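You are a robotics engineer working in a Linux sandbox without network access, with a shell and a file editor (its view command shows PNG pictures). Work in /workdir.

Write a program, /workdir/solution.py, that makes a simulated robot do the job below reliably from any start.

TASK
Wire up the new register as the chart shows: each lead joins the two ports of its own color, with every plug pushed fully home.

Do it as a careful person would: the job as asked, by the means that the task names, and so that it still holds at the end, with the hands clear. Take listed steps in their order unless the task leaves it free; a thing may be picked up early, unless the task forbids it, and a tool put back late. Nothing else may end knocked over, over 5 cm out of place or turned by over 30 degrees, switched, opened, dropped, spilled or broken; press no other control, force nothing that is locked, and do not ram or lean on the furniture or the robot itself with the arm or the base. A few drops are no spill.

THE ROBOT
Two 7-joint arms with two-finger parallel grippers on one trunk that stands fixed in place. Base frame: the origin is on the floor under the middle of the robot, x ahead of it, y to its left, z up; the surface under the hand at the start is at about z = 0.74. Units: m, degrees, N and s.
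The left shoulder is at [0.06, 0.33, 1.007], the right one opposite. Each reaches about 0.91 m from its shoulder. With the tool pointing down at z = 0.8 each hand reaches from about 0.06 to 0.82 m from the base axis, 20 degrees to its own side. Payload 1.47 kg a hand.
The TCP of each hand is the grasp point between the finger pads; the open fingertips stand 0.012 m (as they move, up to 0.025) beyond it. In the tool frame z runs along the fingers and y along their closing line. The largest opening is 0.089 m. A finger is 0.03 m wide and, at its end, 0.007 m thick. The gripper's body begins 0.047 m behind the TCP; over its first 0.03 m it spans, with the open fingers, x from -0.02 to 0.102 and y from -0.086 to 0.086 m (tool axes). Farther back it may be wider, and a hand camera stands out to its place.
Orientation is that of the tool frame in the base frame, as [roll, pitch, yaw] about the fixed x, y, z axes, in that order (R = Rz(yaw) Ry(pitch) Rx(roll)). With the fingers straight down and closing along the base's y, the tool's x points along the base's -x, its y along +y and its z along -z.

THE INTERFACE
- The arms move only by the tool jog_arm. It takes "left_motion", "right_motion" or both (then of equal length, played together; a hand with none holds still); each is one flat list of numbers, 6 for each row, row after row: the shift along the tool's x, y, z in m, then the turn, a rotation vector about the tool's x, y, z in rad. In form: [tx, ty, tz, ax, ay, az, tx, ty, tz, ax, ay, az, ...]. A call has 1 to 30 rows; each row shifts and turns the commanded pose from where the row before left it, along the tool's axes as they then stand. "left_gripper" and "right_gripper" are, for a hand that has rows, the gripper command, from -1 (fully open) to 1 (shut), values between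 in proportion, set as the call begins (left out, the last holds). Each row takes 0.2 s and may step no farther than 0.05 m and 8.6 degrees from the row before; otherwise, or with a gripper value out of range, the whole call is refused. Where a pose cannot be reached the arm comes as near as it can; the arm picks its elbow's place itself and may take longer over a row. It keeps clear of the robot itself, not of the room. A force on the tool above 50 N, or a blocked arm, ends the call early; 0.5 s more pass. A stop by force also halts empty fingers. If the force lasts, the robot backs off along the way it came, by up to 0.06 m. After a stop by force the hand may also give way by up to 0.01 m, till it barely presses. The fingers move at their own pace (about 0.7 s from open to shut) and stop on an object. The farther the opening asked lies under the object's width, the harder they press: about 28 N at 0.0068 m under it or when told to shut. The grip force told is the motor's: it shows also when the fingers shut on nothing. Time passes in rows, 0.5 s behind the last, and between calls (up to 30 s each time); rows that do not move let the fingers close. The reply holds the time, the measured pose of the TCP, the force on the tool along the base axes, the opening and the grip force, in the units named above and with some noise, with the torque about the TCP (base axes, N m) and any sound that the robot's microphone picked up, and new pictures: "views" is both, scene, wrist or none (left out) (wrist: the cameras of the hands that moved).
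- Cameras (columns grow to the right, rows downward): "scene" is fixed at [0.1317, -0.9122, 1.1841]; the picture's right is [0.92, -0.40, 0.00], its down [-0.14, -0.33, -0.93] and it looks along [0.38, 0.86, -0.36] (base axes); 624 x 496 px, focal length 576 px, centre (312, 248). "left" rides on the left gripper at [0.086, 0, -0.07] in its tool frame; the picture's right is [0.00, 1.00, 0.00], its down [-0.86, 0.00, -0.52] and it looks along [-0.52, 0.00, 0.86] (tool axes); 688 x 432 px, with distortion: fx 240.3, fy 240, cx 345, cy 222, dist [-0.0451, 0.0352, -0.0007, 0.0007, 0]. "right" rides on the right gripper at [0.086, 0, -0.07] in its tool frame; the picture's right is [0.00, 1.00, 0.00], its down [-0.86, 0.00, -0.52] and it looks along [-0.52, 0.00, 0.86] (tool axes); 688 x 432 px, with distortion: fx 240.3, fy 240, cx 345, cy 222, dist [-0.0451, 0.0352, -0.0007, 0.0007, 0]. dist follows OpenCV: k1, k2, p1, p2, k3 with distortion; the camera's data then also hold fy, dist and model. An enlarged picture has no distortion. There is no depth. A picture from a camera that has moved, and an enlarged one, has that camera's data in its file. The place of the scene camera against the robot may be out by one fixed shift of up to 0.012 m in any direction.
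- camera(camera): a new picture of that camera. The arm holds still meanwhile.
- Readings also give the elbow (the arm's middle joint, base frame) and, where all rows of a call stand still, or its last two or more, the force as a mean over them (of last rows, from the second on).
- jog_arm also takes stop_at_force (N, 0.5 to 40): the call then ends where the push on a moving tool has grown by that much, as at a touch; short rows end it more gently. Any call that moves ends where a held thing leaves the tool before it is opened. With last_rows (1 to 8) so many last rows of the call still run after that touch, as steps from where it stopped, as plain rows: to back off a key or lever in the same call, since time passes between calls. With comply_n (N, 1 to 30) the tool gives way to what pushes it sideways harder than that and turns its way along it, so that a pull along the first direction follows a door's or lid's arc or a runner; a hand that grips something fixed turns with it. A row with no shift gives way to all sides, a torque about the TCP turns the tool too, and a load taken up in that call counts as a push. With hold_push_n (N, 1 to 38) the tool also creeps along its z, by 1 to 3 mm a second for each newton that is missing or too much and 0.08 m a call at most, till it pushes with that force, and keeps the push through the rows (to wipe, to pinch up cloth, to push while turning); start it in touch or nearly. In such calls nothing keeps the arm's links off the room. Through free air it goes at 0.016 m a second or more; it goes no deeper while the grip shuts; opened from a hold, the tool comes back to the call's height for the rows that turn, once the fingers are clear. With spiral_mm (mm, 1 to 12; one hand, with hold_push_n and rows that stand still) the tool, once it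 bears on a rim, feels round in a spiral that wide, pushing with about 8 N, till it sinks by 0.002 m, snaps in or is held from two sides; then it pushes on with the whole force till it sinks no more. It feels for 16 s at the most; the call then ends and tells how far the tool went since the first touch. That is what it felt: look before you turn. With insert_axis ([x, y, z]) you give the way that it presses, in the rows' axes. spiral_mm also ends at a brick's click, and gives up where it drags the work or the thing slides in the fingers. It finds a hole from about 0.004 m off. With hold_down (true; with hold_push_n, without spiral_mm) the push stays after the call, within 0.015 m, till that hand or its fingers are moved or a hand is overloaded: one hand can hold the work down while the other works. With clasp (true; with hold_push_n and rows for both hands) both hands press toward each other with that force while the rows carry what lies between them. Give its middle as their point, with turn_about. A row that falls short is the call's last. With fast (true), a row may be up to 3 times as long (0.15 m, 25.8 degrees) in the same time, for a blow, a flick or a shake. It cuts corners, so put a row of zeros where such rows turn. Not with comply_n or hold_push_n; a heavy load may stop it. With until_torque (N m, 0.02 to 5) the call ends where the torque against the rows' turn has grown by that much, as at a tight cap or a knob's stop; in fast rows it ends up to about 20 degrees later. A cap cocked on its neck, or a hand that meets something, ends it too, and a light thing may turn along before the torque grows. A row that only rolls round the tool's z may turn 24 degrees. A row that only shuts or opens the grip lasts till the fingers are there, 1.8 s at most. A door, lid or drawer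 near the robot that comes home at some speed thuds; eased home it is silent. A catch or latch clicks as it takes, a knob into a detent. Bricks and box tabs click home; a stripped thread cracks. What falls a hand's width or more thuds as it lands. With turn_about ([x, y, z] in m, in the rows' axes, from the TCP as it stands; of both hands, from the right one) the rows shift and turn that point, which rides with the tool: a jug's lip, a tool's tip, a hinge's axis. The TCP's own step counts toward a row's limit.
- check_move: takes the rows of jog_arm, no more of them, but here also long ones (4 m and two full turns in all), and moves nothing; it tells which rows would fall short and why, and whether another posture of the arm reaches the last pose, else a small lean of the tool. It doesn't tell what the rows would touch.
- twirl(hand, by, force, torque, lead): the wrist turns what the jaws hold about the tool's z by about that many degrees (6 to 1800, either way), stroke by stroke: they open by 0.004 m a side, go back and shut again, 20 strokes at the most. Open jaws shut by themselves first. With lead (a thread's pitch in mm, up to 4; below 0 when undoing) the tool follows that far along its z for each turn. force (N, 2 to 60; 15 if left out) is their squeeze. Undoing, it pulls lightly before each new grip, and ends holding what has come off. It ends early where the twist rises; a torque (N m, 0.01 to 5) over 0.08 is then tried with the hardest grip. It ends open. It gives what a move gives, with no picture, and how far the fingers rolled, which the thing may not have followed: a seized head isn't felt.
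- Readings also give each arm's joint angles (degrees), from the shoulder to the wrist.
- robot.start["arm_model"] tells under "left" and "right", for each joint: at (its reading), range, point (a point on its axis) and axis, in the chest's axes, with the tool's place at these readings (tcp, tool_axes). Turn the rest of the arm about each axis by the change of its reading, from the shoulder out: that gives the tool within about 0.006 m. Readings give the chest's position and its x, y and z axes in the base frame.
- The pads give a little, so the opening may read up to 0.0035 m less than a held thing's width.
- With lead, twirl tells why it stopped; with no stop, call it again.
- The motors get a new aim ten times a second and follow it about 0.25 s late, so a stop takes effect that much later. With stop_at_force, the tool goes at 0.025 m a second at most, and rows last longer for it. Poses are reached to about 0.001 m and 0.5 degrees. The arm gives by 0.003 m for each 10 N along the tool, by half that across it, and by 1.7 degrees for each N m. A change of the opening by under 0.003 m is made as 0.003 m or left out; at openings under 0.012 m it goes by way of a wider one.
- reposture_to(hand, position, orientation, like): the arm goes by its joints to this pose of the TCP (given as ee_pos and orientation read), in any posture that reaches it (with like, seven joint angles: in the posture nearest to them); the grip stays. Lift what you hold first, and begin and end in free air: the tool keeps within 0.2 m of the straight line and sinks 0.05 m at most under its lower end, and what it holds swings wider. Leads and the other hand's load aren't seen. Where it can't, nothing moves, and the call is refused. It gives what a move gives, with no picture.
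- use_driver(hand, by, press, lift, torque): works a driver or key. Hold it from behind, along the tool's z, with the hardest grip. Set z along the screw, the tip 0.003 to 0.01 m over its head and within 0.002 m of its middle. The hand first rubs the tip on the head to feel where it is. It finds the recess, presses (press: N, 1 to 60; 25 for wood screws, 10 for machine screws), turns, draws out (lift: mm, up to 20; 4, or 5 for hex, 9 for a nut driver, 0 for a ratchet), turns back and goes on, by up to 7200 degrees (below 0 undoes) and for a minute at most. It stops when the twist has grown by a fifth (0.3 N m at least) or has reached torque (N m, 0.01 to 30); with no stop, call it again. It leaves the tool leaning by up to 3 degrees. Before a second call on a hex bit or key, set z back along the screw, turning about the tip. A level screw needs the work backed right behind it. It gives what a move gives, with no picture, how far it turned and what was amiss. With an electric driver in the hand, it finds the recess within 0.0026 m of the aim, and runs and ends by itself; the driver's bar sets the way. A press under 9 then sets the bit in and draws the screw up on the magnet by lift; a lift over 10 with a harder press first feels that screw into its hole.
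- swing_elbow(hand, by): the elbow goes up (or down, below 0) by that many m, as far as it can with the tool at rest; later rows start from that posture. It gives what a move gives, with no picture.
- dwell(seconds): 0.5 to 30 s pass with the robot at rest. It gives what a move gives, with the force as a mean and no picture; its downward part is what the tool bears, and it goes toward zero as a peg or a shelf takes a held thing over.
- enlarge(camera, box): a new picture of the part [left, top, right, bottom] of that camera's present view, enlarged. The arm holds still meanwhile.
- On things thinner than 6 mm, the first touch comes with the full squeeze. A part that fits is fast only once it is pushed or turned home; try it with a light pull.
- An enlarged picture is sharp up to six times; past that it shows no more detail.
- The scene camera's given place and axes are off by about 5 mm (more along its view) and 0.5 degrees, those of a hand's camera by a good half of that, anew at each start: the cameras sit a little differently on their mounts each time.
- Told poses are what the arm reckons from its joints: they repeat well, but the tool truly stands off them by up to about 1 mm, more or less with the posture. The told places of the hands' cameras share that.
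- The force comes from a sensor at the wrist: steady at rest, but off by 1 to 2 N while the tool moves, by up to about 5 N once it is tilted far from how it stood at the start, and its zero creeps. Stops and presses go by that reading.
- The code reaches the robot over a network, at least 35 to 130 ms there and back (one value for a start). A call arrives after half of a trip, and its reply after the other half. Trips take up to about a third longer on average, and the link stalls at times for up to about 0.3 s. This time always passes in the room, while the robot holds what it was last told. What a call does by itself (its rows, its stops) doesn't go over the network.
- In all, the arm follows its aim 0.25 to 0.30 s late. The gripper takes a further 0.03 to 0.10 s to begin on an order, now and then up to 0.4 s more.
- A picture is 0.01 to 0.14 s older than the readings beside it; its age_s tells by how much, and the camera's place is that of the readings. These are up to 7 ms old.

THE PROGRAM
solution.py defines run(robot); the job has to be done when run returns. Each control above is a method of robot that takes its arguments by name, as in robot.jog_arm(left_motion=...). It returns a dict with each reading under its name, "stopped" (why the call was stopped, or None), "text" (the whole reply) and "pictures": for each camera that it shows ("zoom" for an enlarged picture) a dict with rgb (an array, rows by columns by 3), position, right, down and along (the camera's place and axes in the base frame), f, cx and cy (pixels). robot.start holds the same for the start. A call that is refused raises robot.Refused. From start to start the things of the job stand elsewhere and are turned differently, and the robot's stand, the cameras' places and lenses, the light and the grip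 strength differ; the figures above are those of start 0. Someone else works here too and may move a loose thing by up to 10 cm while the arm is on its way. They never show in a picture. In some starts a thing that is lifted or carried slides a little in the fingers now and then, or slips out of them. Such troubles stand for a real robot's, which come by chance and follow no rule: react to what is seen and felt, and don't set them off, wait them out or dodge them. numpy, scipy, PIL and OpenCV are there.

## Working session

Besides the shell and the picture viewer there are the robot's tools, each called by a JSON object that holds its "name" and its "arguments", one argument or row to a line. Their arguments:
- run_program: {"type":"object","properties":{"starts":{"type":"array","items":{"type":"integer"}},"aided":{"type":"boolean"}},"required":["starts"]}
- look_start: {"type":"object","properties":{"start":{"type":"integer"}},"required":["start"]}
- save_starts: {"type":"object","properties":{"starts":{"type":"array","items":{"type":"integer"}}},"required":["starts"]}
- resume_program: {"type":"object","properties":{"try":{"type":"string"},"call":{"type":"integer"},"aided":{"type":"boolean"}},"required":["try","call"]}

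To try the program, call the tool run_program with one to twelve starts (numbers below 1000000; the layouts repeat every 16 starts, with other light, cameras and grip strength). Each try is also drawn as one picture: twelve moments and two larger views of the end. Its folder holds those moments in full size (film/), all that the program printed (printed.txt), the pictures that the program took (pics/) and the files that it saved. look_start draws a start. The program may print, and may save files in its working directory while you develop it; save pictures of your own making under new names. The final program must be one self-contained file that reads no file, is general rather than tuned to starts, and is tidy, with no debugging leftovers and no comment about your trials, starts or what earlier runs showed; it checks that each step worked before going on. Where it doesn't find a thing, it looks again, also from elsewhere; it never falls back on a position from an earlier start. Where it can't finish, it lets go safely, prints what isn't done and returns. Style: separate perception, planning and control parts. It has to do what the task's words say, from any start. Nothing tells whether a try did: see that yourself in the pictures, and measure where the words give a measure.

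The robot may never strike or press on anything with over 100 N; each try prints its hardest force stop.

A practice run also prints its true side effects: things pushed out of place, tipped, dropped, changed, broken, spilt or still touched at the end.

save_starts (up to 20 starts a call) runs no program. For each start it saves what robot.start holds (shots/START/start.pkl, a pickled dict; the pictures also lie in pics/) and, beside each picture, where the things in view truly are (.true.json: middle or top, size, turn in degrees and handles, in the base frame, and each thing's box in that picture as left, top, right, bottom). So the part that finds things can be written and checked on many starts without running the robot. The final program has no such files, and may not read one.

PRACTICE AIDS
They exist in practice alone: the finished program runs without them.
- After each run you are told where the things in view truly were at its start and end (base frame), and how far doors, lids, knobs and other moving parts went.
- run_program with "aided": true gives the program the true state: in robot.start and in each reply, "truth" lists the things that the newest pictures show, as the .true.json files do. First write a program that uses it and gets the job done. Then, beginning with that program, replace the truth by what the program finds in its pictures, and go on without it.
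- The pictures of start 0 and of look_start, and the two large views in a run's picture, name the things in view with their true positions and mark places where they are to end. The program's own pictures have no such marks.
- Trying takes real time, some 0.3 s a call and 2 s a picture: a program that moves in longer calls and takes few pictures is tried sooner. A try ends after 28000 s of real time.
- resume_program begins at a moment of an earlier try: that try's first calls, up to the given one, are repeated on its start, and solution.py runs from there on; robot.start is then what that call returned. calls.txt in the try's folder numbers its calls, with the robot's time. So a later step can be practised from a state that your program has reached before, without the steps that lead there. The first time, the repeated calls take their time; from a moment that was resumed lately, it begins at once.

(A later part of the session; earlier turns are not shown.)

View /tmp/a.png

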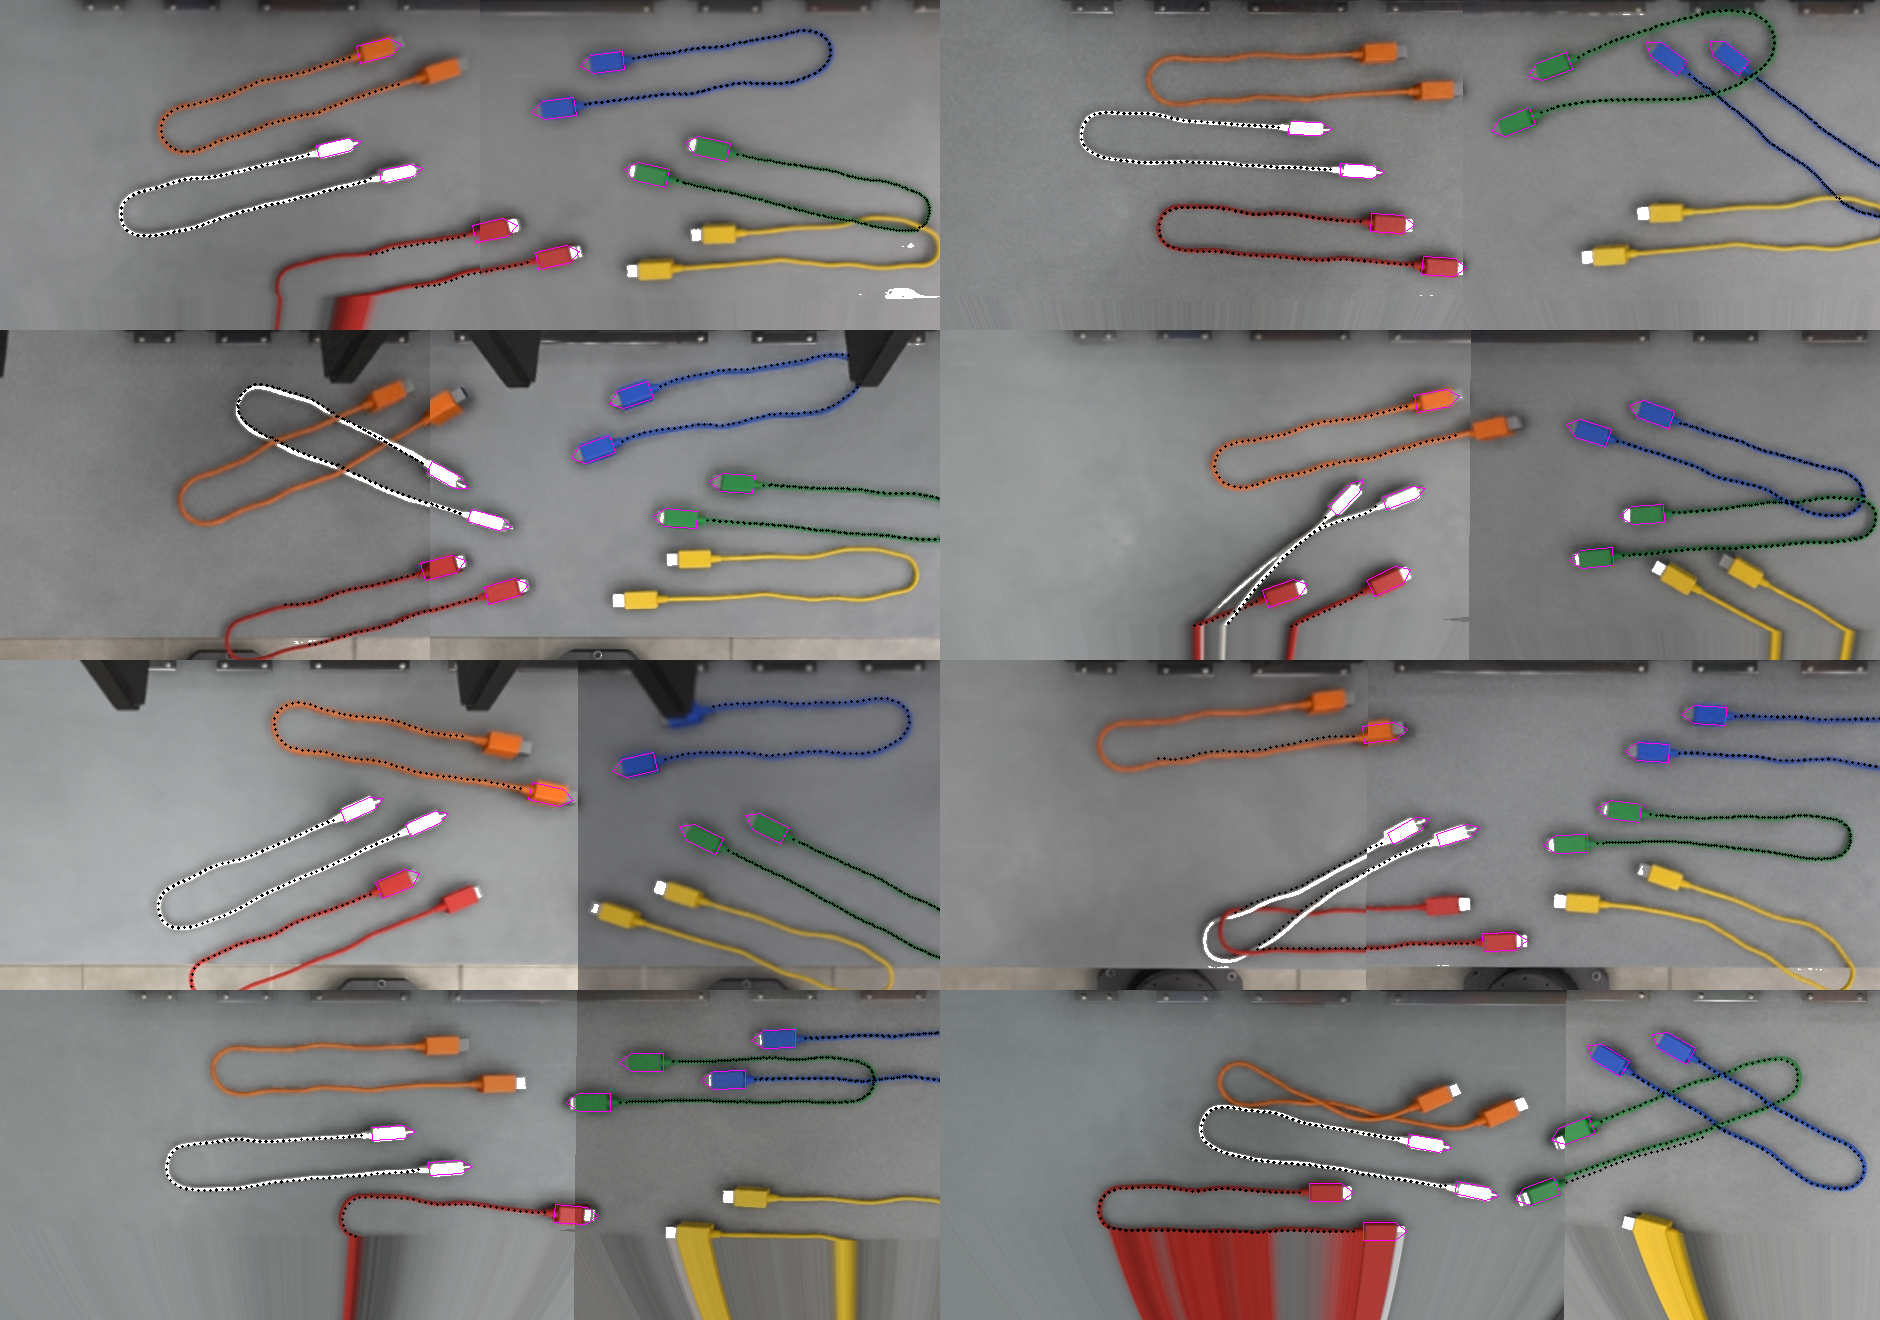

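```bash
cd /workdir; ls -la . src dev runs; cat src/00_head.py src/10_camera.py
```

```text
.:
total 36
drwxr-xr-x  8 agent agent 4096 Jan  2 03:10 .
drwxr-xr-x 22 root  root  4096 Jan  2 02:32 ..
drwxr-xr-x  2 agent agent 4096 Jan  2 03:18 dev
drwxr-xr-x  2 agent agent 4096 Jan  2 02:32 pics
drwxr-xr-x 16 agent agent 4096 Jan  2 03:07 runs
drwxr-xr-x 18 agent agent 4096 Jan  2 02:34 shots
-rw-r--r--  1 agent agent 3717 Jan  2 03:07 solution.py
drwxr-xr-x  2 agent agent 4096 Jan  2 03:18 src
drwxr-xr-x  3 agent agent 4096 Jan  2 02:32 start0

dev:
total 56
drwxr-xr-x 2 agent agent  4096 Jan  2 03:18 .
drwxr-xr-x 8 agent agent  4096 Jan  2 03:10 ..
-rw-r--r-- 1 agent agent  2072 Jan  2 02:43 base.py
-rw-r--r-- 1 agent agent  1454 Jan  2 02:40 geo.py
-rw-r--r-- 1 agent agent  1604 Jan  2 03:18 lib.py
-rw-r--r-- 1 agent agent 30039 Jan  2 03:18 main.py
-rw-r--r-- 1 agent agent   576 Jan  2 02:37 mont.py

runs:
total 64
drwxr-xr-x 16 agent agent 4096 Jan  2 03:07 .
drwxr-xr-x  8 agent agent 4096 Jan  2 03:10 ..
drwxr-xr-x  4 agent agent 4096 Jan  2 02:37 002_start0
drwxr-xr-x  4 agent agent 4096 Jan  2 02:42 003_start0
drwxr-xr-x  4 agent agent 4096 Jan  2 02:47 004_start0
drwxr-xr-x  4 agent agent 4096 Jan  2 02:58 005_start0
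drwxr-xr-x  4 agent agent 4096 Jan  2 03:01 006_start0
drwxr-xr-x  4 agent agent 4096 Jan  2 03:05 007_start0
drwxr-xr-x  4 agent agent 4096 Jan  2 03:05 007_start1
drwxr-xr-x  4 agent agent 4096 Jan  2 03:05 007_start10
drwxr-xr-x  4 agent agent 4096 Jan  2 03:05 007_start11
drwxr-xr-x  4 agent agent 4096 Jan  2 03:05 007_start13
drwxr-xr-x  4 agent agent 4096 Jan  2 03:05 007_start3
drwxr-xr-x  4 agent agent 4096 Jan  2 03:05 007_start4
drwxr-xr-x  4 agent agent 4096 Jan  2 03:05 007_start6
drwxr-xr-x  4 agent agent 4096 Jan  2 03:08 008_start0

src:
total 44
drwxr-xr-x 2 agent agent  4096 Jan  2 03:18 .
drwxr-xr-x 8 agent agent  4096 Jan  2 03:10 ..
-rw-r--r-- 1 agent agent  5525 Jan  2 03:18 00_head.py
-rw-r--r-- 1 agent agent  7100 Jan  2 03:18 10_camera.py
-rw-r--r-- 1 agent agent  7412 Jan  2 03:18 20_ports.py
-rw-r--r-- 1 agent agent 10002 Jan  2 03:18 30_plugs.py
"""Wires up the register: each lead is plugged into the two ports of its own colour.

The hand cameras are first calibrated on the robot's own fingertips and the row of ports is
surveyed. Then, plug by plug: look at the table, choose a plug, a port and a hand, pick the plug
up from above, line it up with the port in one enlarged picture and push it in till it snaps.
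A plug that is covered, out of reach or badly turned is first moved to a better place.

Frames: a plug's x runs toward its tip, from the middle of its body; a port's x runs into the
device, from the middle of the hole; z is up in both. Units are m, degrees and N.
"""

import itertools
from dataclasses import dataclass, field, replace

import cv2
import numpy as np
from scipy import ndimage
from scipy.spatial.transform import Rotation

# ----------------------------------------------------------------------------
# The things of the job and the hand
# ----------------------------------------------------------------------------


@dataclass(frozen=True)
class Shape:
    """A kind of plug: its body's section, its metal tip's length and the rim of its port."""
    width: float
    height: float
    tip: float
    rim: tuple
    is_round: bool = False


FLAT = Shape(0.018, 0.011, 0.009, (0.0146, 0.0071))
SQUARE = Shape(0.017, 0.014, 0.013, (0.0142, 0.0104))
BARREL = Shape(0.013, 0.013, 0.0095, (0.0066, 0.0066), is_round=True)
SHAPES = {"red": FLAT, "green": FLAT, "blue": FLAT, "orange": SQUARE, "yellow": SQUARE, "white": BARREL}
HUES = {"red": (-20, 12), "orange": (12, 35), "yellow": (35, 70), "green": (95, 175), "blue": (195, 255)}

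HALF_BODY = 0.016           # half the length of a plug's body
BODY_ROUNDING = 0.002
COLLAR = 0.010              # the strain relief behind the body
CABLE = 0.004               # diameter
LEAD_LENGTH = 0.47
PATCH = (0.034, 0.026)      # the coloured field round a port

TABLE_Z = 0.74
PORT_Z = TABLE_Z + 0.035
TABLE_DEPTH = 0.31          # from the devices' fronts to the table's edge
DEVICE_STEPS = ((0.0, 0.106), (0.032, 0.17), (0.12, 0.35))  # how far back the devices get how high

SIDES = ("left", "right")
OUTWARD = {"left": 1, "right": -1}
FULL_OPENING = 0.089
FINGER_END = 0.025          # beyond the TCP, with the fingers nearly shut
FINGER_HALF_WIDTH = 0.015
FINGER_THICKNESS = 0.008
CAMERA_PLACE = np.array([0.086, 0.0, -0.07])
X, Y, Z = np.eye(3)

# ----------------------------------------------------------------------------
# Geometry
# ----------------------------------------------------------------------------


def unit(vector):
    return np.asarray(vector, float) / np.linalg.norm(vector)


def turn(axis, degrees):
    return Rotation.from_euler(axis, degrees, degrees=True).as_matrix()


def wrap(degrees):
    return (degrees + 180) % 360 - 180


def ramp(values, low, high):
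    return np.clip((values - low) / (high - low), 0, 1)


def grid(xs, ys, z=0.0):
    """The points of a grid, shaped (len(xs), len(ys), 3)."""
    x, y = np.meshgrid(xs, ys, indexing="ij")
    return np.stack([x, y, np.full(x.shape, float(z))], -1)


@dataclass
class Pose:
    p: np.ndarray
    R: np.ndarray = field(default_factory=lambda: np.eye(3))

    def apply(self, points):
        return np.asarray(points, float) @ self.R.T + self.p

    def local(self, points):
        return (np.asarray(points, float) - self.p) @ self.R

    def __matmul__(self, other):
        return Pose(self.apply(other.p), self.R @ other.R)

    def inverse(self):
        return Pose(-self.p @ self.R, self.R.T)

    def moved(self, shift):
        return Pose(self.p + shift, self.R)

    def ahead(self, distance):
        return self.moved(distance * self.R[:, 0])

    def at_height(self, z):
        return self.moved((z - self.p[2]) * Z)

    def turn_to(self, other):
        """The rotation vector, in this pose's axes, that leads to the other's orientation."""
        return Rotation.from_matrix(self.R.T @ other.R).as_rotvec()

    def gap_to(self, other):
        """Distance and angle to another pose."""
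        return np.linalg.norm(other.p - self.p), np.degrees(np.linalg.norm(self.turn_to(other)))

    @property
    def yaw(self):
        return np.degrees(np.arctan2(self.R[1, 0], self.R[0, 0]))


def subdivide(path, step, angle):
    """The path with poses put in between, none farther from the last than this step and angle."""
    poses = [path[0]]
    for start, end in zip(path, path[1:]):
        distance, degrees = start.gap_to(end)
        count = int(max(1, np.ceil(distance / step), np.ceil(degrees / angle)))
        shares = np.arange(1, count + 1) / count
        turns = Rotation.from_rotvec(shares[:, None] * start.turn_to(end)).as_matrix()
        poses += [Pose(start.p + share * (end.p - start.p), start.R @ R) for share, R in zip(shares, turns)]
    return poses


@dataclass(eq=False)
class Port:
    colour: str
    pose: Pose
    filled: bool = False

    @property
    def seat(self):
        """The pose of a plug that is fully home."""
        return self.pose.ahead(-HALF_BODY)


@dataclass(eq=False)
class Plug:
    """A plug that lies on the table. `cable` follows its cable from the collar on, as far as it shows."""
    colour: str
    pose: Pose
    on_side: bool = False
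    score: float = 0.0
    table: "TableMap" = None
    cable: np.ndarray = None

    @property
    def section(self):
        """Width and height as it lies."""
        shape = SHAPES[self.colour]
        return (shape.height, shape.width) if self.on_side else (shape.width, shape.height)


# ----------------------------------------------------------------------------
# Perception: cameras and outline fitting
# ----------------------------------------------------------------------------

class View:
    """A picture with its camera model. `shift` corrects the camera's place, `gains` its colour cast."""

    def __init__(self, picture, shift=np.zeros(3), gains=np.ones(3)):
        self.rgb = (np.asarray(picture["rgb"], np.float32) * np.float32(gains)).astype(np.float32)
        self.axes = np.array([picture["right"], picture["down"], picture["along"]], float)
        self.origin = np.asarray(picture["position"], float) + shift @ self.axes
        self.focal = np.array([picture["f"], picture.get("fy", picture["f"])])
        self.centre = np.array([picture["cx"], picture["cy"]])
        self.dist = np.asarray(picture.get("dist", np.zeros(5)), float)

    def depth(self, points):
        return (points - self.origin) @ self.axes[2]

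    def project(self, points):
        local = (points - self.origin) @ self.axes.T
        depth = np.maximum(local[..., 2], 1e-3)
        x, y = np.clip(local[..., 0] / depth, -3, 3), np.clip(local[..., 1] / depth, -3, 3)
        k1, k2, p1, p2, k3 = self.dist
        r2 = x * x + y * y
        radial = 1 + r2 * (k1 + r2 * (k2 + r2 * k3))
        u = x * radial + 2 * p1 * x * y + p2 * (r2 + 2 * x * x)
        v = y * radial + p1 * (r2 + 2 * y * y) + 2 * p2 * x * y
        return np.stack([u, v], -1) * self.focal + self.centre

    def on_plane(self, pixels, point, normal):
        """Where the rays through these pixels meet a plane."""
        matrix = np.array([[self.focal[0], 0, self.centre[0]], [0, self.focal[1], self.centre[1]], [0, 0, 1]])
        flat = cv2.undistortPoints(np.asarray(pixels, float).reshape(-1, 1, 2), matrix, self.dist).reshape(-1, 2)
        rays = np.c_[flat, np.ones(len(flat))] @ self.axes
        return self.origin + rays * ((point - self.origin) @ normal / (rays @ normal))[:, None]

    def shows(self, pixels, margin=1):
        rows, columns = self.rgb.shape[:2]
        return np.all((pixels >= margin) & (pixels <= np.array([columns, rows]) - 1 - margin), axis=-1)


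def sample(image, pixels):
    """Bilinear values of an image at pixels of shape (a, b, 2)."""
    pixels = pixels.astype(np.float32)
    return cv2.remap(image, pixels[..., 0], pixels[..., 1], cv2.INTER_LINEAR, borderMode=cv2.BORDER_REPLICATE)


class Outline:
    """Points on the edges of a thing, in its own frame, each with a direction and a point on its bright side."""

    def __init__(self, edges, radius=0.0, spacing=0.001):
        points, tangents, insides, numbers = [], [], [], []
        for number, (start, end, inside) in enumerate(edges):
            start, end = np.asarray(start, float), np.asarray(end, float)
            count = max(3, int(np.linalg.norm(end - start) / spacing))
            for share in (np.arange(count) + 0.5) / count:
                points.append(start + share * (end - start))
                tangents.append(unit(end - start))
                insides.append(inside)
                numbers.append(number)
        self.points, self.tangents = np.array(points), np.array(tangents)
        self.insides, self.numbers, self.radius = np.array(insides, float), np.array(numbers), radius

    def part(self, keep):
        """Drops all but these points."""
        self.points, self.tangents, self.insides = self.points[keep], self.tangents[keep], self.insides[keep]
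        self.numbers = np.unique(self.numbers[keep], return_inverse=True)[1]
        return self

    def pixels(self, view, pose):
        """The outline's pixels and outward normals when the thing has this pose."""
        points = pose.apply(self.points)
        pixels = view.project(points)
        along = view.project(points + 1e-4 * self.tangents @ pose.R.T) - pixels
        normals = along[:, ::-1] * [1, -1] / (np.linalg.norm(along, axis=1, keepdims=True) + 1e-12)
        normals *= np.sign(((pixels - view.project(pose.apply(self.insides))) * normals).sum(1))[:, None]
        if self.radius:
            rays = points - view.origin
            outward = np.cross(rays, self.tangents @ pose.R.T)
            outward /= np.linalg.norm(outward, axis=1, keepdims=True)
            step = view.project(points + self.radius * outward) - pixels
            pixels = pixels + normals * np.abs((step * normals).sum(1))[:, None]
        return pixels, normals


def edge_offsets(shade, pixels, normals, reach):
    """How far along each normal the shade drops most, and how steeply."""
    steps = np.arange(-reach - 2, reach + 2.01, 0.5)
    profiles = sample(shade, pixels[:, None] + steps[None, :, None] * normals[:, None])
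    drop = -ndimage.gaussian_filter1d(profiles, 1.6, order=1, axis=1, mode="nearest")
    best = np.argmax((drop * np.exp(-0.5 * (steps / (1.5 * reach)) ** 2))[:, 4:-4], axis=1) + 4
    rows = np.arange(len(best))
    before, peak, after = drop[rows, best - 1], drop[rows, best], drop[rows, best + 1]
    bend = np.minimum(before - 2 * peak + after, -1e-9)
    return steps[best] + 0.5 * np.clip(0.5 * (before - after) / bend, -1, 1), np.maximum(peak, 0)


def fit_outline(view, shade, outline, place, spread, reaches, start=None):
    """Fits the pose place(values) so that the outline lies on the shade's edges.

    `spread` says how far each value is expected from zero. Returns the values and, for each
    edge, the share of its points that ended on an edge of the picture.
    """
    spread = np.asarray(spread, float)
    values = np.zeros(len(spread)) if start is None else np.asarray(start, float)
    for reach in reaches:
        pixels, normals = outline.pixels(view, place(values))
        offsets, strength = edge_offsets(shade, pixels, normals, reach)
        targets = pixels + offsets[:, None] * normals
        weight = np.minimum(strength / (np.percentile(strength, 60) + 1e-9), 1) * view.shows(targets, 2)
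        scale = max(0.6, 0.25 * reach)

        def misses(trial):
            return ((outline.pixels(view, place(trial))[0] - targets) * normals).sum(1)

        for _ in range(6):
            miss = misses(values)
            slope = np.stack([(misses(values + 0.01 * step) - miss) * 100 for step in np.diag(spread)], 1)
            trust = weight / (1 + (miss / scale) ** 2) / scale ** 2
            normal = slope.T @ (slope * trust[:, None]) + np.eye(len(spread))
            values = values - spread * np.linalg.solve(normal, slope.T @ (trust * miss) + values / spread)
    found = (np.abs(misses(values)) < 1.5) & (weight > 0.25)
    return values, np.bincount(outline.numbers, found) / np.bincount(outline.numbers)


def best_placement(view, shade, outline, place, trials, gap):
    """Of the trial values, those for which the shade is brightest inside the outline against outside."""
    def contrast(values):
        pixels, normals = outline.pixels(view, place(values))
        pairs = sample(shade, np.stack([pixels - gap * normals, pixels + gap * normals], 1))
        return np.sum(pairs[:, 0] - pairs[:, 1])

    return max(trials, key=contrast)
```

```bash
cd /workdir; cat src/20_ports.py src/30_plugs.py
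```

```text
def finger_outline(opening):
    """The edges of the two fingertips, in the tool's frame, that the hand's camera sees against the table."""
    edges = []
    for sign in (1, -1):
        def at(x, out, z):
            return x, sign * (opening / 2 + out), z

        inside = at(0.012, 0.003, 0.006)
        edges += [(at(0.014, 0.003, 0.011), at(0.014, 0.0065, 0.011), inside),
                  (at(0.014, 0.0081, 0.010), at(0.014, 0.0081, 0.006), inside),
                  (at(0.011, 0.0, 0.0105), at(-0.010, 0.0, 0.0105), inside)]
    return Outline(edges, spacing=0.0005)


def camera_shift(picture, tool, opening):
    """How far the camera sits off its told place, along its own axes, as its open fingers show; or None."""
    view, outline = View(picture), finger_outline(opening)
    shade = -np.log(view.rgb.max(2) + 10)

    def place(shift):
        return tool.moved(-np.asarray(shift) @ view.axes)

    steps = np.arange(-0.006, 0.0061, 0.0015)
    start = best_placement(view, shade, outline, place, itertools.product(steps, steps, steps[::2]), 4)
    shift, found = fit_outline(view, shade, outline, place, [0.004] * 3, (8, 5, 3, 2), start)
    return shift if found.mean() > 0.7 else None


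def colour_gains(picture):
    """Gains that make the table grey, from a picture whose upper half shows mostly table."""
    rgb = np.asarray(picture["rgb"], float)
    table = np.median(rgb[:len(rgb) // 3].reshape(-1, 3), axis=0)
    return table.mean() / table


# ----------------------------------------------------------------------------
# Perception: colours and ports
# ----------------------------------------------------------------------------

def colour_masks(rgb, grey):
    """For each lead's colour, how surely each pixel has it (0 to 1). `grey` is the table's brightness."""
    hue, saturation, value = cv2.split(cv2.cvtColor(rgb, cv2.COLOR_RGB2HSV))
    vivid = ramp(saturation, 0.2, 0.4) * ramp(value / grey, 0.25, 0.45)
    masks = {colour: vivid * ((hue - low) % 360 < high - low) for colour, (low, high) in HUES.items()}
    masks["white"] = ramp(rgb.min(2) / grey, 1.1, 1.28) * (1 - ramp(saturation, 0.15, 0.25))
    return {colour: mask.astype(np.float32) for colour, mask in masks.items()}


def colour_shade(view, colour):
    """A picture that is bright where the colour is, and changes smoothly at its edges."""
    if colour == "white":
        return np.log(view.rgb.min(2) + 30)
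    hue = np.mean(HUES[colour])
    pure = cv2.cvtColor(np.float32([[[hue % 360, 1, 1]]]), cv2.COLOR_HSV2RGB)[0, 0]
    return (view.rgb @ np.float32(unit(pure - pure.mean()))) / (view.rgb.max(2) + 50)


def port_outline(shape, visible_width=None):
    """A port's edges: those of its patch and of its rim, or as much as shows through a gap this wide."""
    half_y, half_z = np.array(PATCH) / 2
    span = half_y - 0.004 if visible_width is None else visible_width / 2
    edges = [((0, -span, z), (0, span, z), (0, 0, 0)) for z in (-half_z, half_z)]
    if visible_width is None:
        edges += [((0, y, 0.004 - half_z), (0, y, half_z - 0.004), (0, 0, 0)) for y in (-half_y, half_y)]
    if shape.is_round:
        angles = np.linspace(0, 2 * np.pi, 12, endpoint=False)
        corners = np.c_[np.zeros(12), np.cos(angles), np.sin(angles)]
    else:
        corners = np.array([(0, 1, 1), (0, -1, 1), (0, -1, -1), (0, 1, -1)])
    corners = corners * (0, shape.rim[0] / 2, shape.rim[1] / 2)
    for start, end in zip(corners, np.roll(corners, 1, axis=0)):
        edges.append((0.9 * start + 0.1 * end, 0.1 * start + 0.9 * end, start + end))
    return Outline(edges, spacing=0.0007)


def port_candidates(view):
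    """Coloured patches at the ports' height with a hole in them and a dark ground: (score, colour, place)."""
    step = 0.002
    xs, ys = np.arange(0.42, 0.82, step), np.arange(-0.8, 0.8, step)
    grey = np.median(view.rgb[:len(view.rgb) // 4])
    masks = colour_masks(view.rgb, grey)
    masks["white"] = ramp(view.rgb.min(2) / grey, 0.45, 0.85).astype(np.float32)
    masks["light"] = ramp(view.rgb.max(2) / grey, 0.45, 0.85).astype(np.float32)
    levels = {dz: view.project(grid(xs, ys, PORT_Z + dz)) for dz in (-0.024, -0.017, -0.009, 0.0, 0.009)}

    def band(name, dz, dy, width):
        values = sample(masks[name], levels[dz]) * view.shows(levels[dz])
        return ndimage.shift(ndimage.uniform_filter1d(values, round(width / step), axis=1), (0, dy / step), order=0)

    ground = (band("light", -0.024, 0, 0.03) + band("light", -0.017, 0, 0.03)) / 2
    found = []
    for colour in SHAPES:
        ring = np.min([band(colour, -0.009, 0, 0.026), band(colour, 0.009, 0, 0.026),
                       band(colour, 0.0, 0.012, 0.006), band(colour, 0.0, -0.012, 0.006)], axis=0)
        beside = (band(colour, 0.0, 0.022, 0.006) + band(colour, 0.0, -0.022, 0.006)) / 2
        score = ring - ground - 0.5 * beside - 0.4 * band(colour, 0.0, 0, 0.006)
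        peaks = (score == ndimage.maximum_filter(score, 15)) & (score > 0.25)
        found += [(score[i, j], colour, np.array([xs[i], ys[j], PORT_Z])) for i, j in zip(*np.nonzero(peaks))]
    return found


def find_ports(views):
    """The ports that these views show, at most two of a colour, and the frame of their row; or None."""
    sightings = []
    for view in views:
        for score, colour, place in port_candidates(view):
            shift, found = fit_outline(view, colour_shade(view, colour), port_outline(SHAPES[colour]),
                                       lambda values: Pose(place + values), (0.006, 0.006, 0.0003), (3, 2, 2))
            if found[:4].mean() > 0.6:
                sightings.append((score * view.focal[0] / view.depth(place), colour, place + shift))
    places = np.array([place for _, _, place in sightings]).reshape(-1, 3)
    lines = [np.polyfit([a[1], b[1]], [a[0], b[0]], 1) for a, b in itertools.combinations(places, 2)
             if abs(a[1] - b[1]) > max(0.15, 3 * abs(a[0] - b[0]))]
    if not lines:
        return None
    in_row = max((np.abs(np.polyval(line, places[:, 1]) - places[:, 0]) < 0.006 for line in lines), key=np.sum)
    line = np.polyfit(places[in_row, 1], places[in_row, 0], 1)
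    facing = turn("z", -np.degrees(np.arctan(line[0])))
    ports = []
    for _, colour, place in sorted(itertools.compress(sightings, in_row), key=lambda sighting: -sighting[0]):
        is_new = all(abs(port.pose.p[1] - place[1]) > 0.025 for port in ports)
        if is_new and sum(port.colour == colour for port in ports) < 2:
            ports.append(Port(colour, Pose(np.array([np.polyval(line, place[1]), place[1], PORT_Z]), facing)))
    middle = (places[in_row, 1].min() + places[in_row, 1].max()) / 2
    return ports, Pose(np.array([np.polyval(line, middle), middle, TABLE_Z]), facing)


def measure_port(view, port, gap):
    """The port's pose as seen through the gap between the fingers, or None."""
    shape, shade = SHAPES[port.colour], colour_shade(view, port.colour)
    outline = port_outline(shape, visible_width=gap - 0.004)

    def place(shift):
        return port.pose @ Pose(np.asarray(shift))

    steps = np.arange(-0.005, 0.0051, 0.0007)
    start = best_placement(view, shade, outline, place, itertools.product([0.0], steps, steps), 2.5)
    shift, found = fit_outline(view, shade, outline, place, (0.0015, 0.004, 0.002), (4, 3, 2), start)
    return place(shift) if found[2:].mean() > 0.6 and found[:2].max() > 0.5 else None


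# ----------------------------------------------------------------------------
# Perception: plugs and cables
# ----------------------------------------------------------------------------

def body_corners(section, inset=0.0):
    halves = np.array([HALF_BODY, section[0] / 2, section[1] / 2]) - inset
    return np.array(list(itertools.product((-1, 1), repeat=3))) * halves


def body_outline(view, pose, section):
    """The silhouette of a plug's rounded body from this view, but for where its collar hides it."""
    corners = body_corners(section, BODY_ROUNDING)
    hull = corners[cv2.convexHull(view.project(pose.apply(corners)).astype(np.float32), returnPoints=False).ravel()]
    sides = list(zip(hull, np.roll(hull, -1, axis=0)))
    outline = Outline([(start, end, (0, 0, 0)) for start, end in sides], BODY_ROUNDING, spacing=0.0007)
    behind = np.linspace(-HALF_BODY, -HALF_BODY - 2 * COLLAR, 30)[:, None] * X
    collar = view.project(pose.apply(behind))
    distance = np.linalg.norm(outline.pixels(view, pose)[0][:, None] - collar, axis=2).min(1)
    return outline.part(distance > 0.0043 * view.focal[0] / view.depth(pose.p))


def body_pixels(view, pose, section, margin):
    """The convex polygon that a plug's body, grown by a margin, takes up in the view."""
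    return cv2.convexHull(view.project(pose.apply(body_corners(section, -margin))).astype(np.float32))


class TableMap:
    """One view laid out on the table, a millimetre a cell, with the places of each colour."""

    CELL = 0.001
    LEVEL = 0.005

    def __init__(self, view, row, ports):
        self.view = view
        self.frame = row @ Pose(np.array([-TABLE_DEPTH - 0.02, -0.6, self.LEVEL]))
        cells = grid(np.arange(0, TABLE_DEPTH + 0.02, self.CELL), np.arange(0, 1.2, self.CELL))
        pixels = view.project(self.frame.apply(cells))
        rgb = sample(view.rgb, pixels)
        brightness = rgb.mean(2)
        self.seen = view.shows(pixels)
        typical = np.median(brightness[self.seen]) if self.seen.any() else 1.0
        self.seen &= rgb.max(2) > 0.45 * typical
        plain = self.seen & (np.ptp(rgb, axis=2) < 0.2 * brightness)
        filled = np.where(plain, np.maximum(brightness, 0.85 * typical), typical)
        grey = cv2.medianBlur(np.clip(filled, 1, 255).astype(np.uint8), 61).astype(np.float32)
        self.masks = {colour: mask * self.seen for colour, mask in colour_masks(rgb, grey).items()}
        self.masks["white"][-14:] = 0  # the devices' shiny feet
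        self.clutter = np.max(list(self.masks.values()), axis=0)
        self.loose = np.ones(self.seen.shape, np.uint8)
        for port in ports:
            if port.filled:
                shadow = self.cells(port.seat.apply(body_corners((0.018, 0.014), -0.003)))
                cv2.fillConvexPoly(self.loose, cv2.convexHull(shadow.astype(np.int32)), 0)

    def cells(self, points):
        """The map's (column, row) where the view shows these points."""
        rays = points - self.view.origin
        reach = (self.frame.p[2] - self.view.origin[2]) / rays[..., 2:]
        return self.frame.local(self.view.origin + reach * rays)[..., 1::-1] / self.CELL

    def at(self, layer, points):
        cells = self.cells(points)
        return ndimage.map_coordinates(layer, [cells[..., 1], cells[..., 0]], order=0)

    def others(self, colour):
        return np.max([mask for name, mask in self.masks.items() if name != colour], axis=0)


def plug_template(width, heading):
    """Weights for a plug's own colour on the map: for it on the body and the tail, against it all round."""
    cells = Pose(np.zeros(3), turn("z", heading)).local(grid(*[np.arange(-42, 43) * TableMap.CELL] * 2))
    along, across = cells[..., 0], np.abs(cells[..., 1])
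    body = (np.abs(along) < HALF_BODY - 0.001) & (across < width / 2 - 0.001)
    tail = (along < -HALF_BODY - 0.003) & (along > -0.040) & (across < 0.0022)
    nose = (along > HALF_BODY + 0.006) & (along < 0.040) & (across < 0.004)
    flank = (np.abs(along) < HALF_BODY + 0.012) & (across > width / 2 + 0.002) & (across < width / 2 + 0.008)
    shoulder = (np.abs(np.abs(along) - HALF_BODY - 0.007) < 0.004) & (across > 0.005) & (across < width / 2 + 0.002)
    inside = body / body.sum() + 0.5 * tail / tail.sum()
    outside = 0.4 * nose / nose.sum() + 0.6 * flank / flank.sum() + 0.5 * shoulder / shoulder.sum()
    return inside.astype(np.float32), outside.astype(np.float32)


HEADINGS = np.arange(0, 360, 6)
TEMPLATES = {shape: [plug_template(shape.width, heading) for heading in HEADINGS] for shape in (FLAT, SQUARE, BARREL)}


def match_plug(table, colour, own, allowed, cell):
    """The best place and heading for a plug near this cell of the map, and its score."""
    reach = 42 + 16
    window = tuple(slice(index, index + 2 * reach + 1) for index in cell)
    own, allowed = (np.pad(layer, reach)[window] for layer in (own, allowed))
    scores = np.array([cv2.matchTemplate(allowed, inside, cv2.TM_CCORR) - cv2.matchTemplate(own, outside, cv2.TM_CCORR)
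                       for inside, outside in TEMPLATES[SHAPES[colour]]])
    k, i, j = np.unravel_index(np.argmax(scores), scores.shape)
    place = np.array([cell[0] + i - 16, cell[1] + j - 16, 0]) * table.CELL
    return table.frame @ Pose(place, turn("z", HEADINGS[k])), scores[k, i, j]


def refine_plug(table, colour, rough, score):
    """Fits the body's silhouette, lying flat and lying on its side. Returns the better plug, or None."""
    view, shade = table.view, colour_shade(table.view, colour)
    scale = view.focal[0] / view.depth(rough.p)
    fits = []
    for on_side in (False,) if SHAPES[colour].is_round else (False, True):
        section = Plug(colour, rough, on_side).section
        rest = rough.at_height(TABLE_Z + section[1] / 2)
        rest = Pose(view.on_plane(view.project(rough.p), rest.p, Z)[0], rough.R)

        def place(values):
            return rest @ Pose(np.r_[values[:2], 0], turn("z", values[2]))

        outline = body_outline(view, rest, section)
        reaches = np.maximum(np.array([0.004, 0.002, 0.001]) * scale, 2)
        values, found = fit_outline(view, shade, outline, place, (0.004, 0.004, 8), reaches)
        offsets, _ = edge_offsets(shade, *outline.pixels(view, place(values)), reaches[1])
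        misfit = np.mean(np.minimum(np.abs(offsets) / scale, 0.002)) + 0.0002 * on_side
        fits.append((misfit, Plug(colour, place(values), on_side, score, table)))
    misfit, plug = min(fits, key=lambda fit: fit[0])
    return plug if misfit < 0.0014 else None


def find_plugs(table, colour):
    """The loose plugs of one colour on a map, the surest first."""
    own = table.masks[colour] * table.loose
    allowed = np.maximum(own, 0.6 * table.others(colour))
    thick = cv2.GaussianBlur(own, (0, 0), 4.0)
    peaks = np.argwhere((thick == ndimage.maximum_filter(thick, 21)) & (thick > 0.62))
    peaks = sorted(peaks, key=lambda cell: -thick[tuple(cell)])
    spots = [cell for k, cell in enumerate(peaks) if all(np.linalg.norm(cell - other) > 8 for other in peaks[:k])]
    plugs = []
    for pose, score in sorted((match_plug(table, colour, own, allowed, cell) for cell in spots[:10]), key=lambda m: -m[1]):
        if score > 0.8 and all(np.linalg.norm(pose.p - plug.pose.p) > 0.016 for plug in plugs):
            plug = refine_plug(table, colour, pose, score)
            if plug:
                plug.cable = trace_cable(table, colour, plug.pose.ahead(-HALF_BODY - COLLAR))
                plugs.append(plug)
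    return plugs


CABLE_STEP = 0.006


def trace_cable(table, colour, start):
    """Follows a cable backward from a pose on it, also under other cables. Points are CABLE_STEP apart."""
    allowed = np.maximum(table.masks[colour], 0.4 * table.others(colour))
    points, heading = [start.at_height(TABLE_Z + CABLE / 2).p], start.yaw + 180
    bends = np.arange(-40, 41, 4)
    while len(points) < LEAD_LENGTH / CABLE_STEP:
        angles = np.radians(heading + bends)
        ways = np.c_[np.cos(angles), np.sin(angles), np.zeros(len(angles))]
        probes = points[-1] + ways[:, None] * np.linspace(0.003, 0.014, 8)[:, None]
        scores = table.at(allowed, probes).mean(1)
        best = np.argmax(ndimage.gaussian_filter1d(scores, 1.2) - 0.15 * (bends / 40) ** 2)
        if scores[best] < 0.3:
            break
        heading += bends[best]
        points.append(points[-1] + CABLE_STEP * ways[best])
    return np.array(points)


def loose_plugs(tables, ports):
    """The plugs still to be plugged in, each as the view that looks most steeply down on it shows it."""
    plugs = []
    for colour in SHAPES:
        wanted = sum(port.colour == colour and not port.filled for port in ports)
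        sightings = [plug for table in tables for plug in find_plugs(table, colour)] if wanted else []
        sightings.sort(key=lambda plug: np.linalg.norm(plug.pose.p - plug.table.view.origin) - 0.3 * plug.score)
        kept = []
        for plug in sightings:
            if all(np.linalg.norm(plug.pose.p - other.pose.p) > 0.016 for other in kept):
                kept.append(plug)
        plugs += sorted(kept, key=lambda plug: -plug.score)[:wanted]
    return plugs


def measure_held_plug(view, colour, expected):
    """The pose of the plug between the fingers, which may have slid or tipped from the expected one; or None."""
    shape, shade = SHAPES[colour], colour_shade(view, colour)
    section = (shape.width, shape.height)

    def place(values):
        along, across, up, pitch, yaw = values
        return expected @ Pose(np.array([along, across, up]), turn("yz", (pitch, yaw)))

    outline = body_outline(view, expected, section)
    trials = itertools.product(np.arange(-0.008, 0.0081, 0.001), [0], np.arange(-0.004, 0.0021, 0.002), (-8, 0, 8), [0])
    start = best_placement(view, shade, outline, place, trials, 4)
    values, found = fit_outline(view, shade, outline, place, (0.004, 0.001, 0.002, 5, 1), (7, 5, 3, 2), start)
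    return place(values) if found.mean() > 0.5 else None
```

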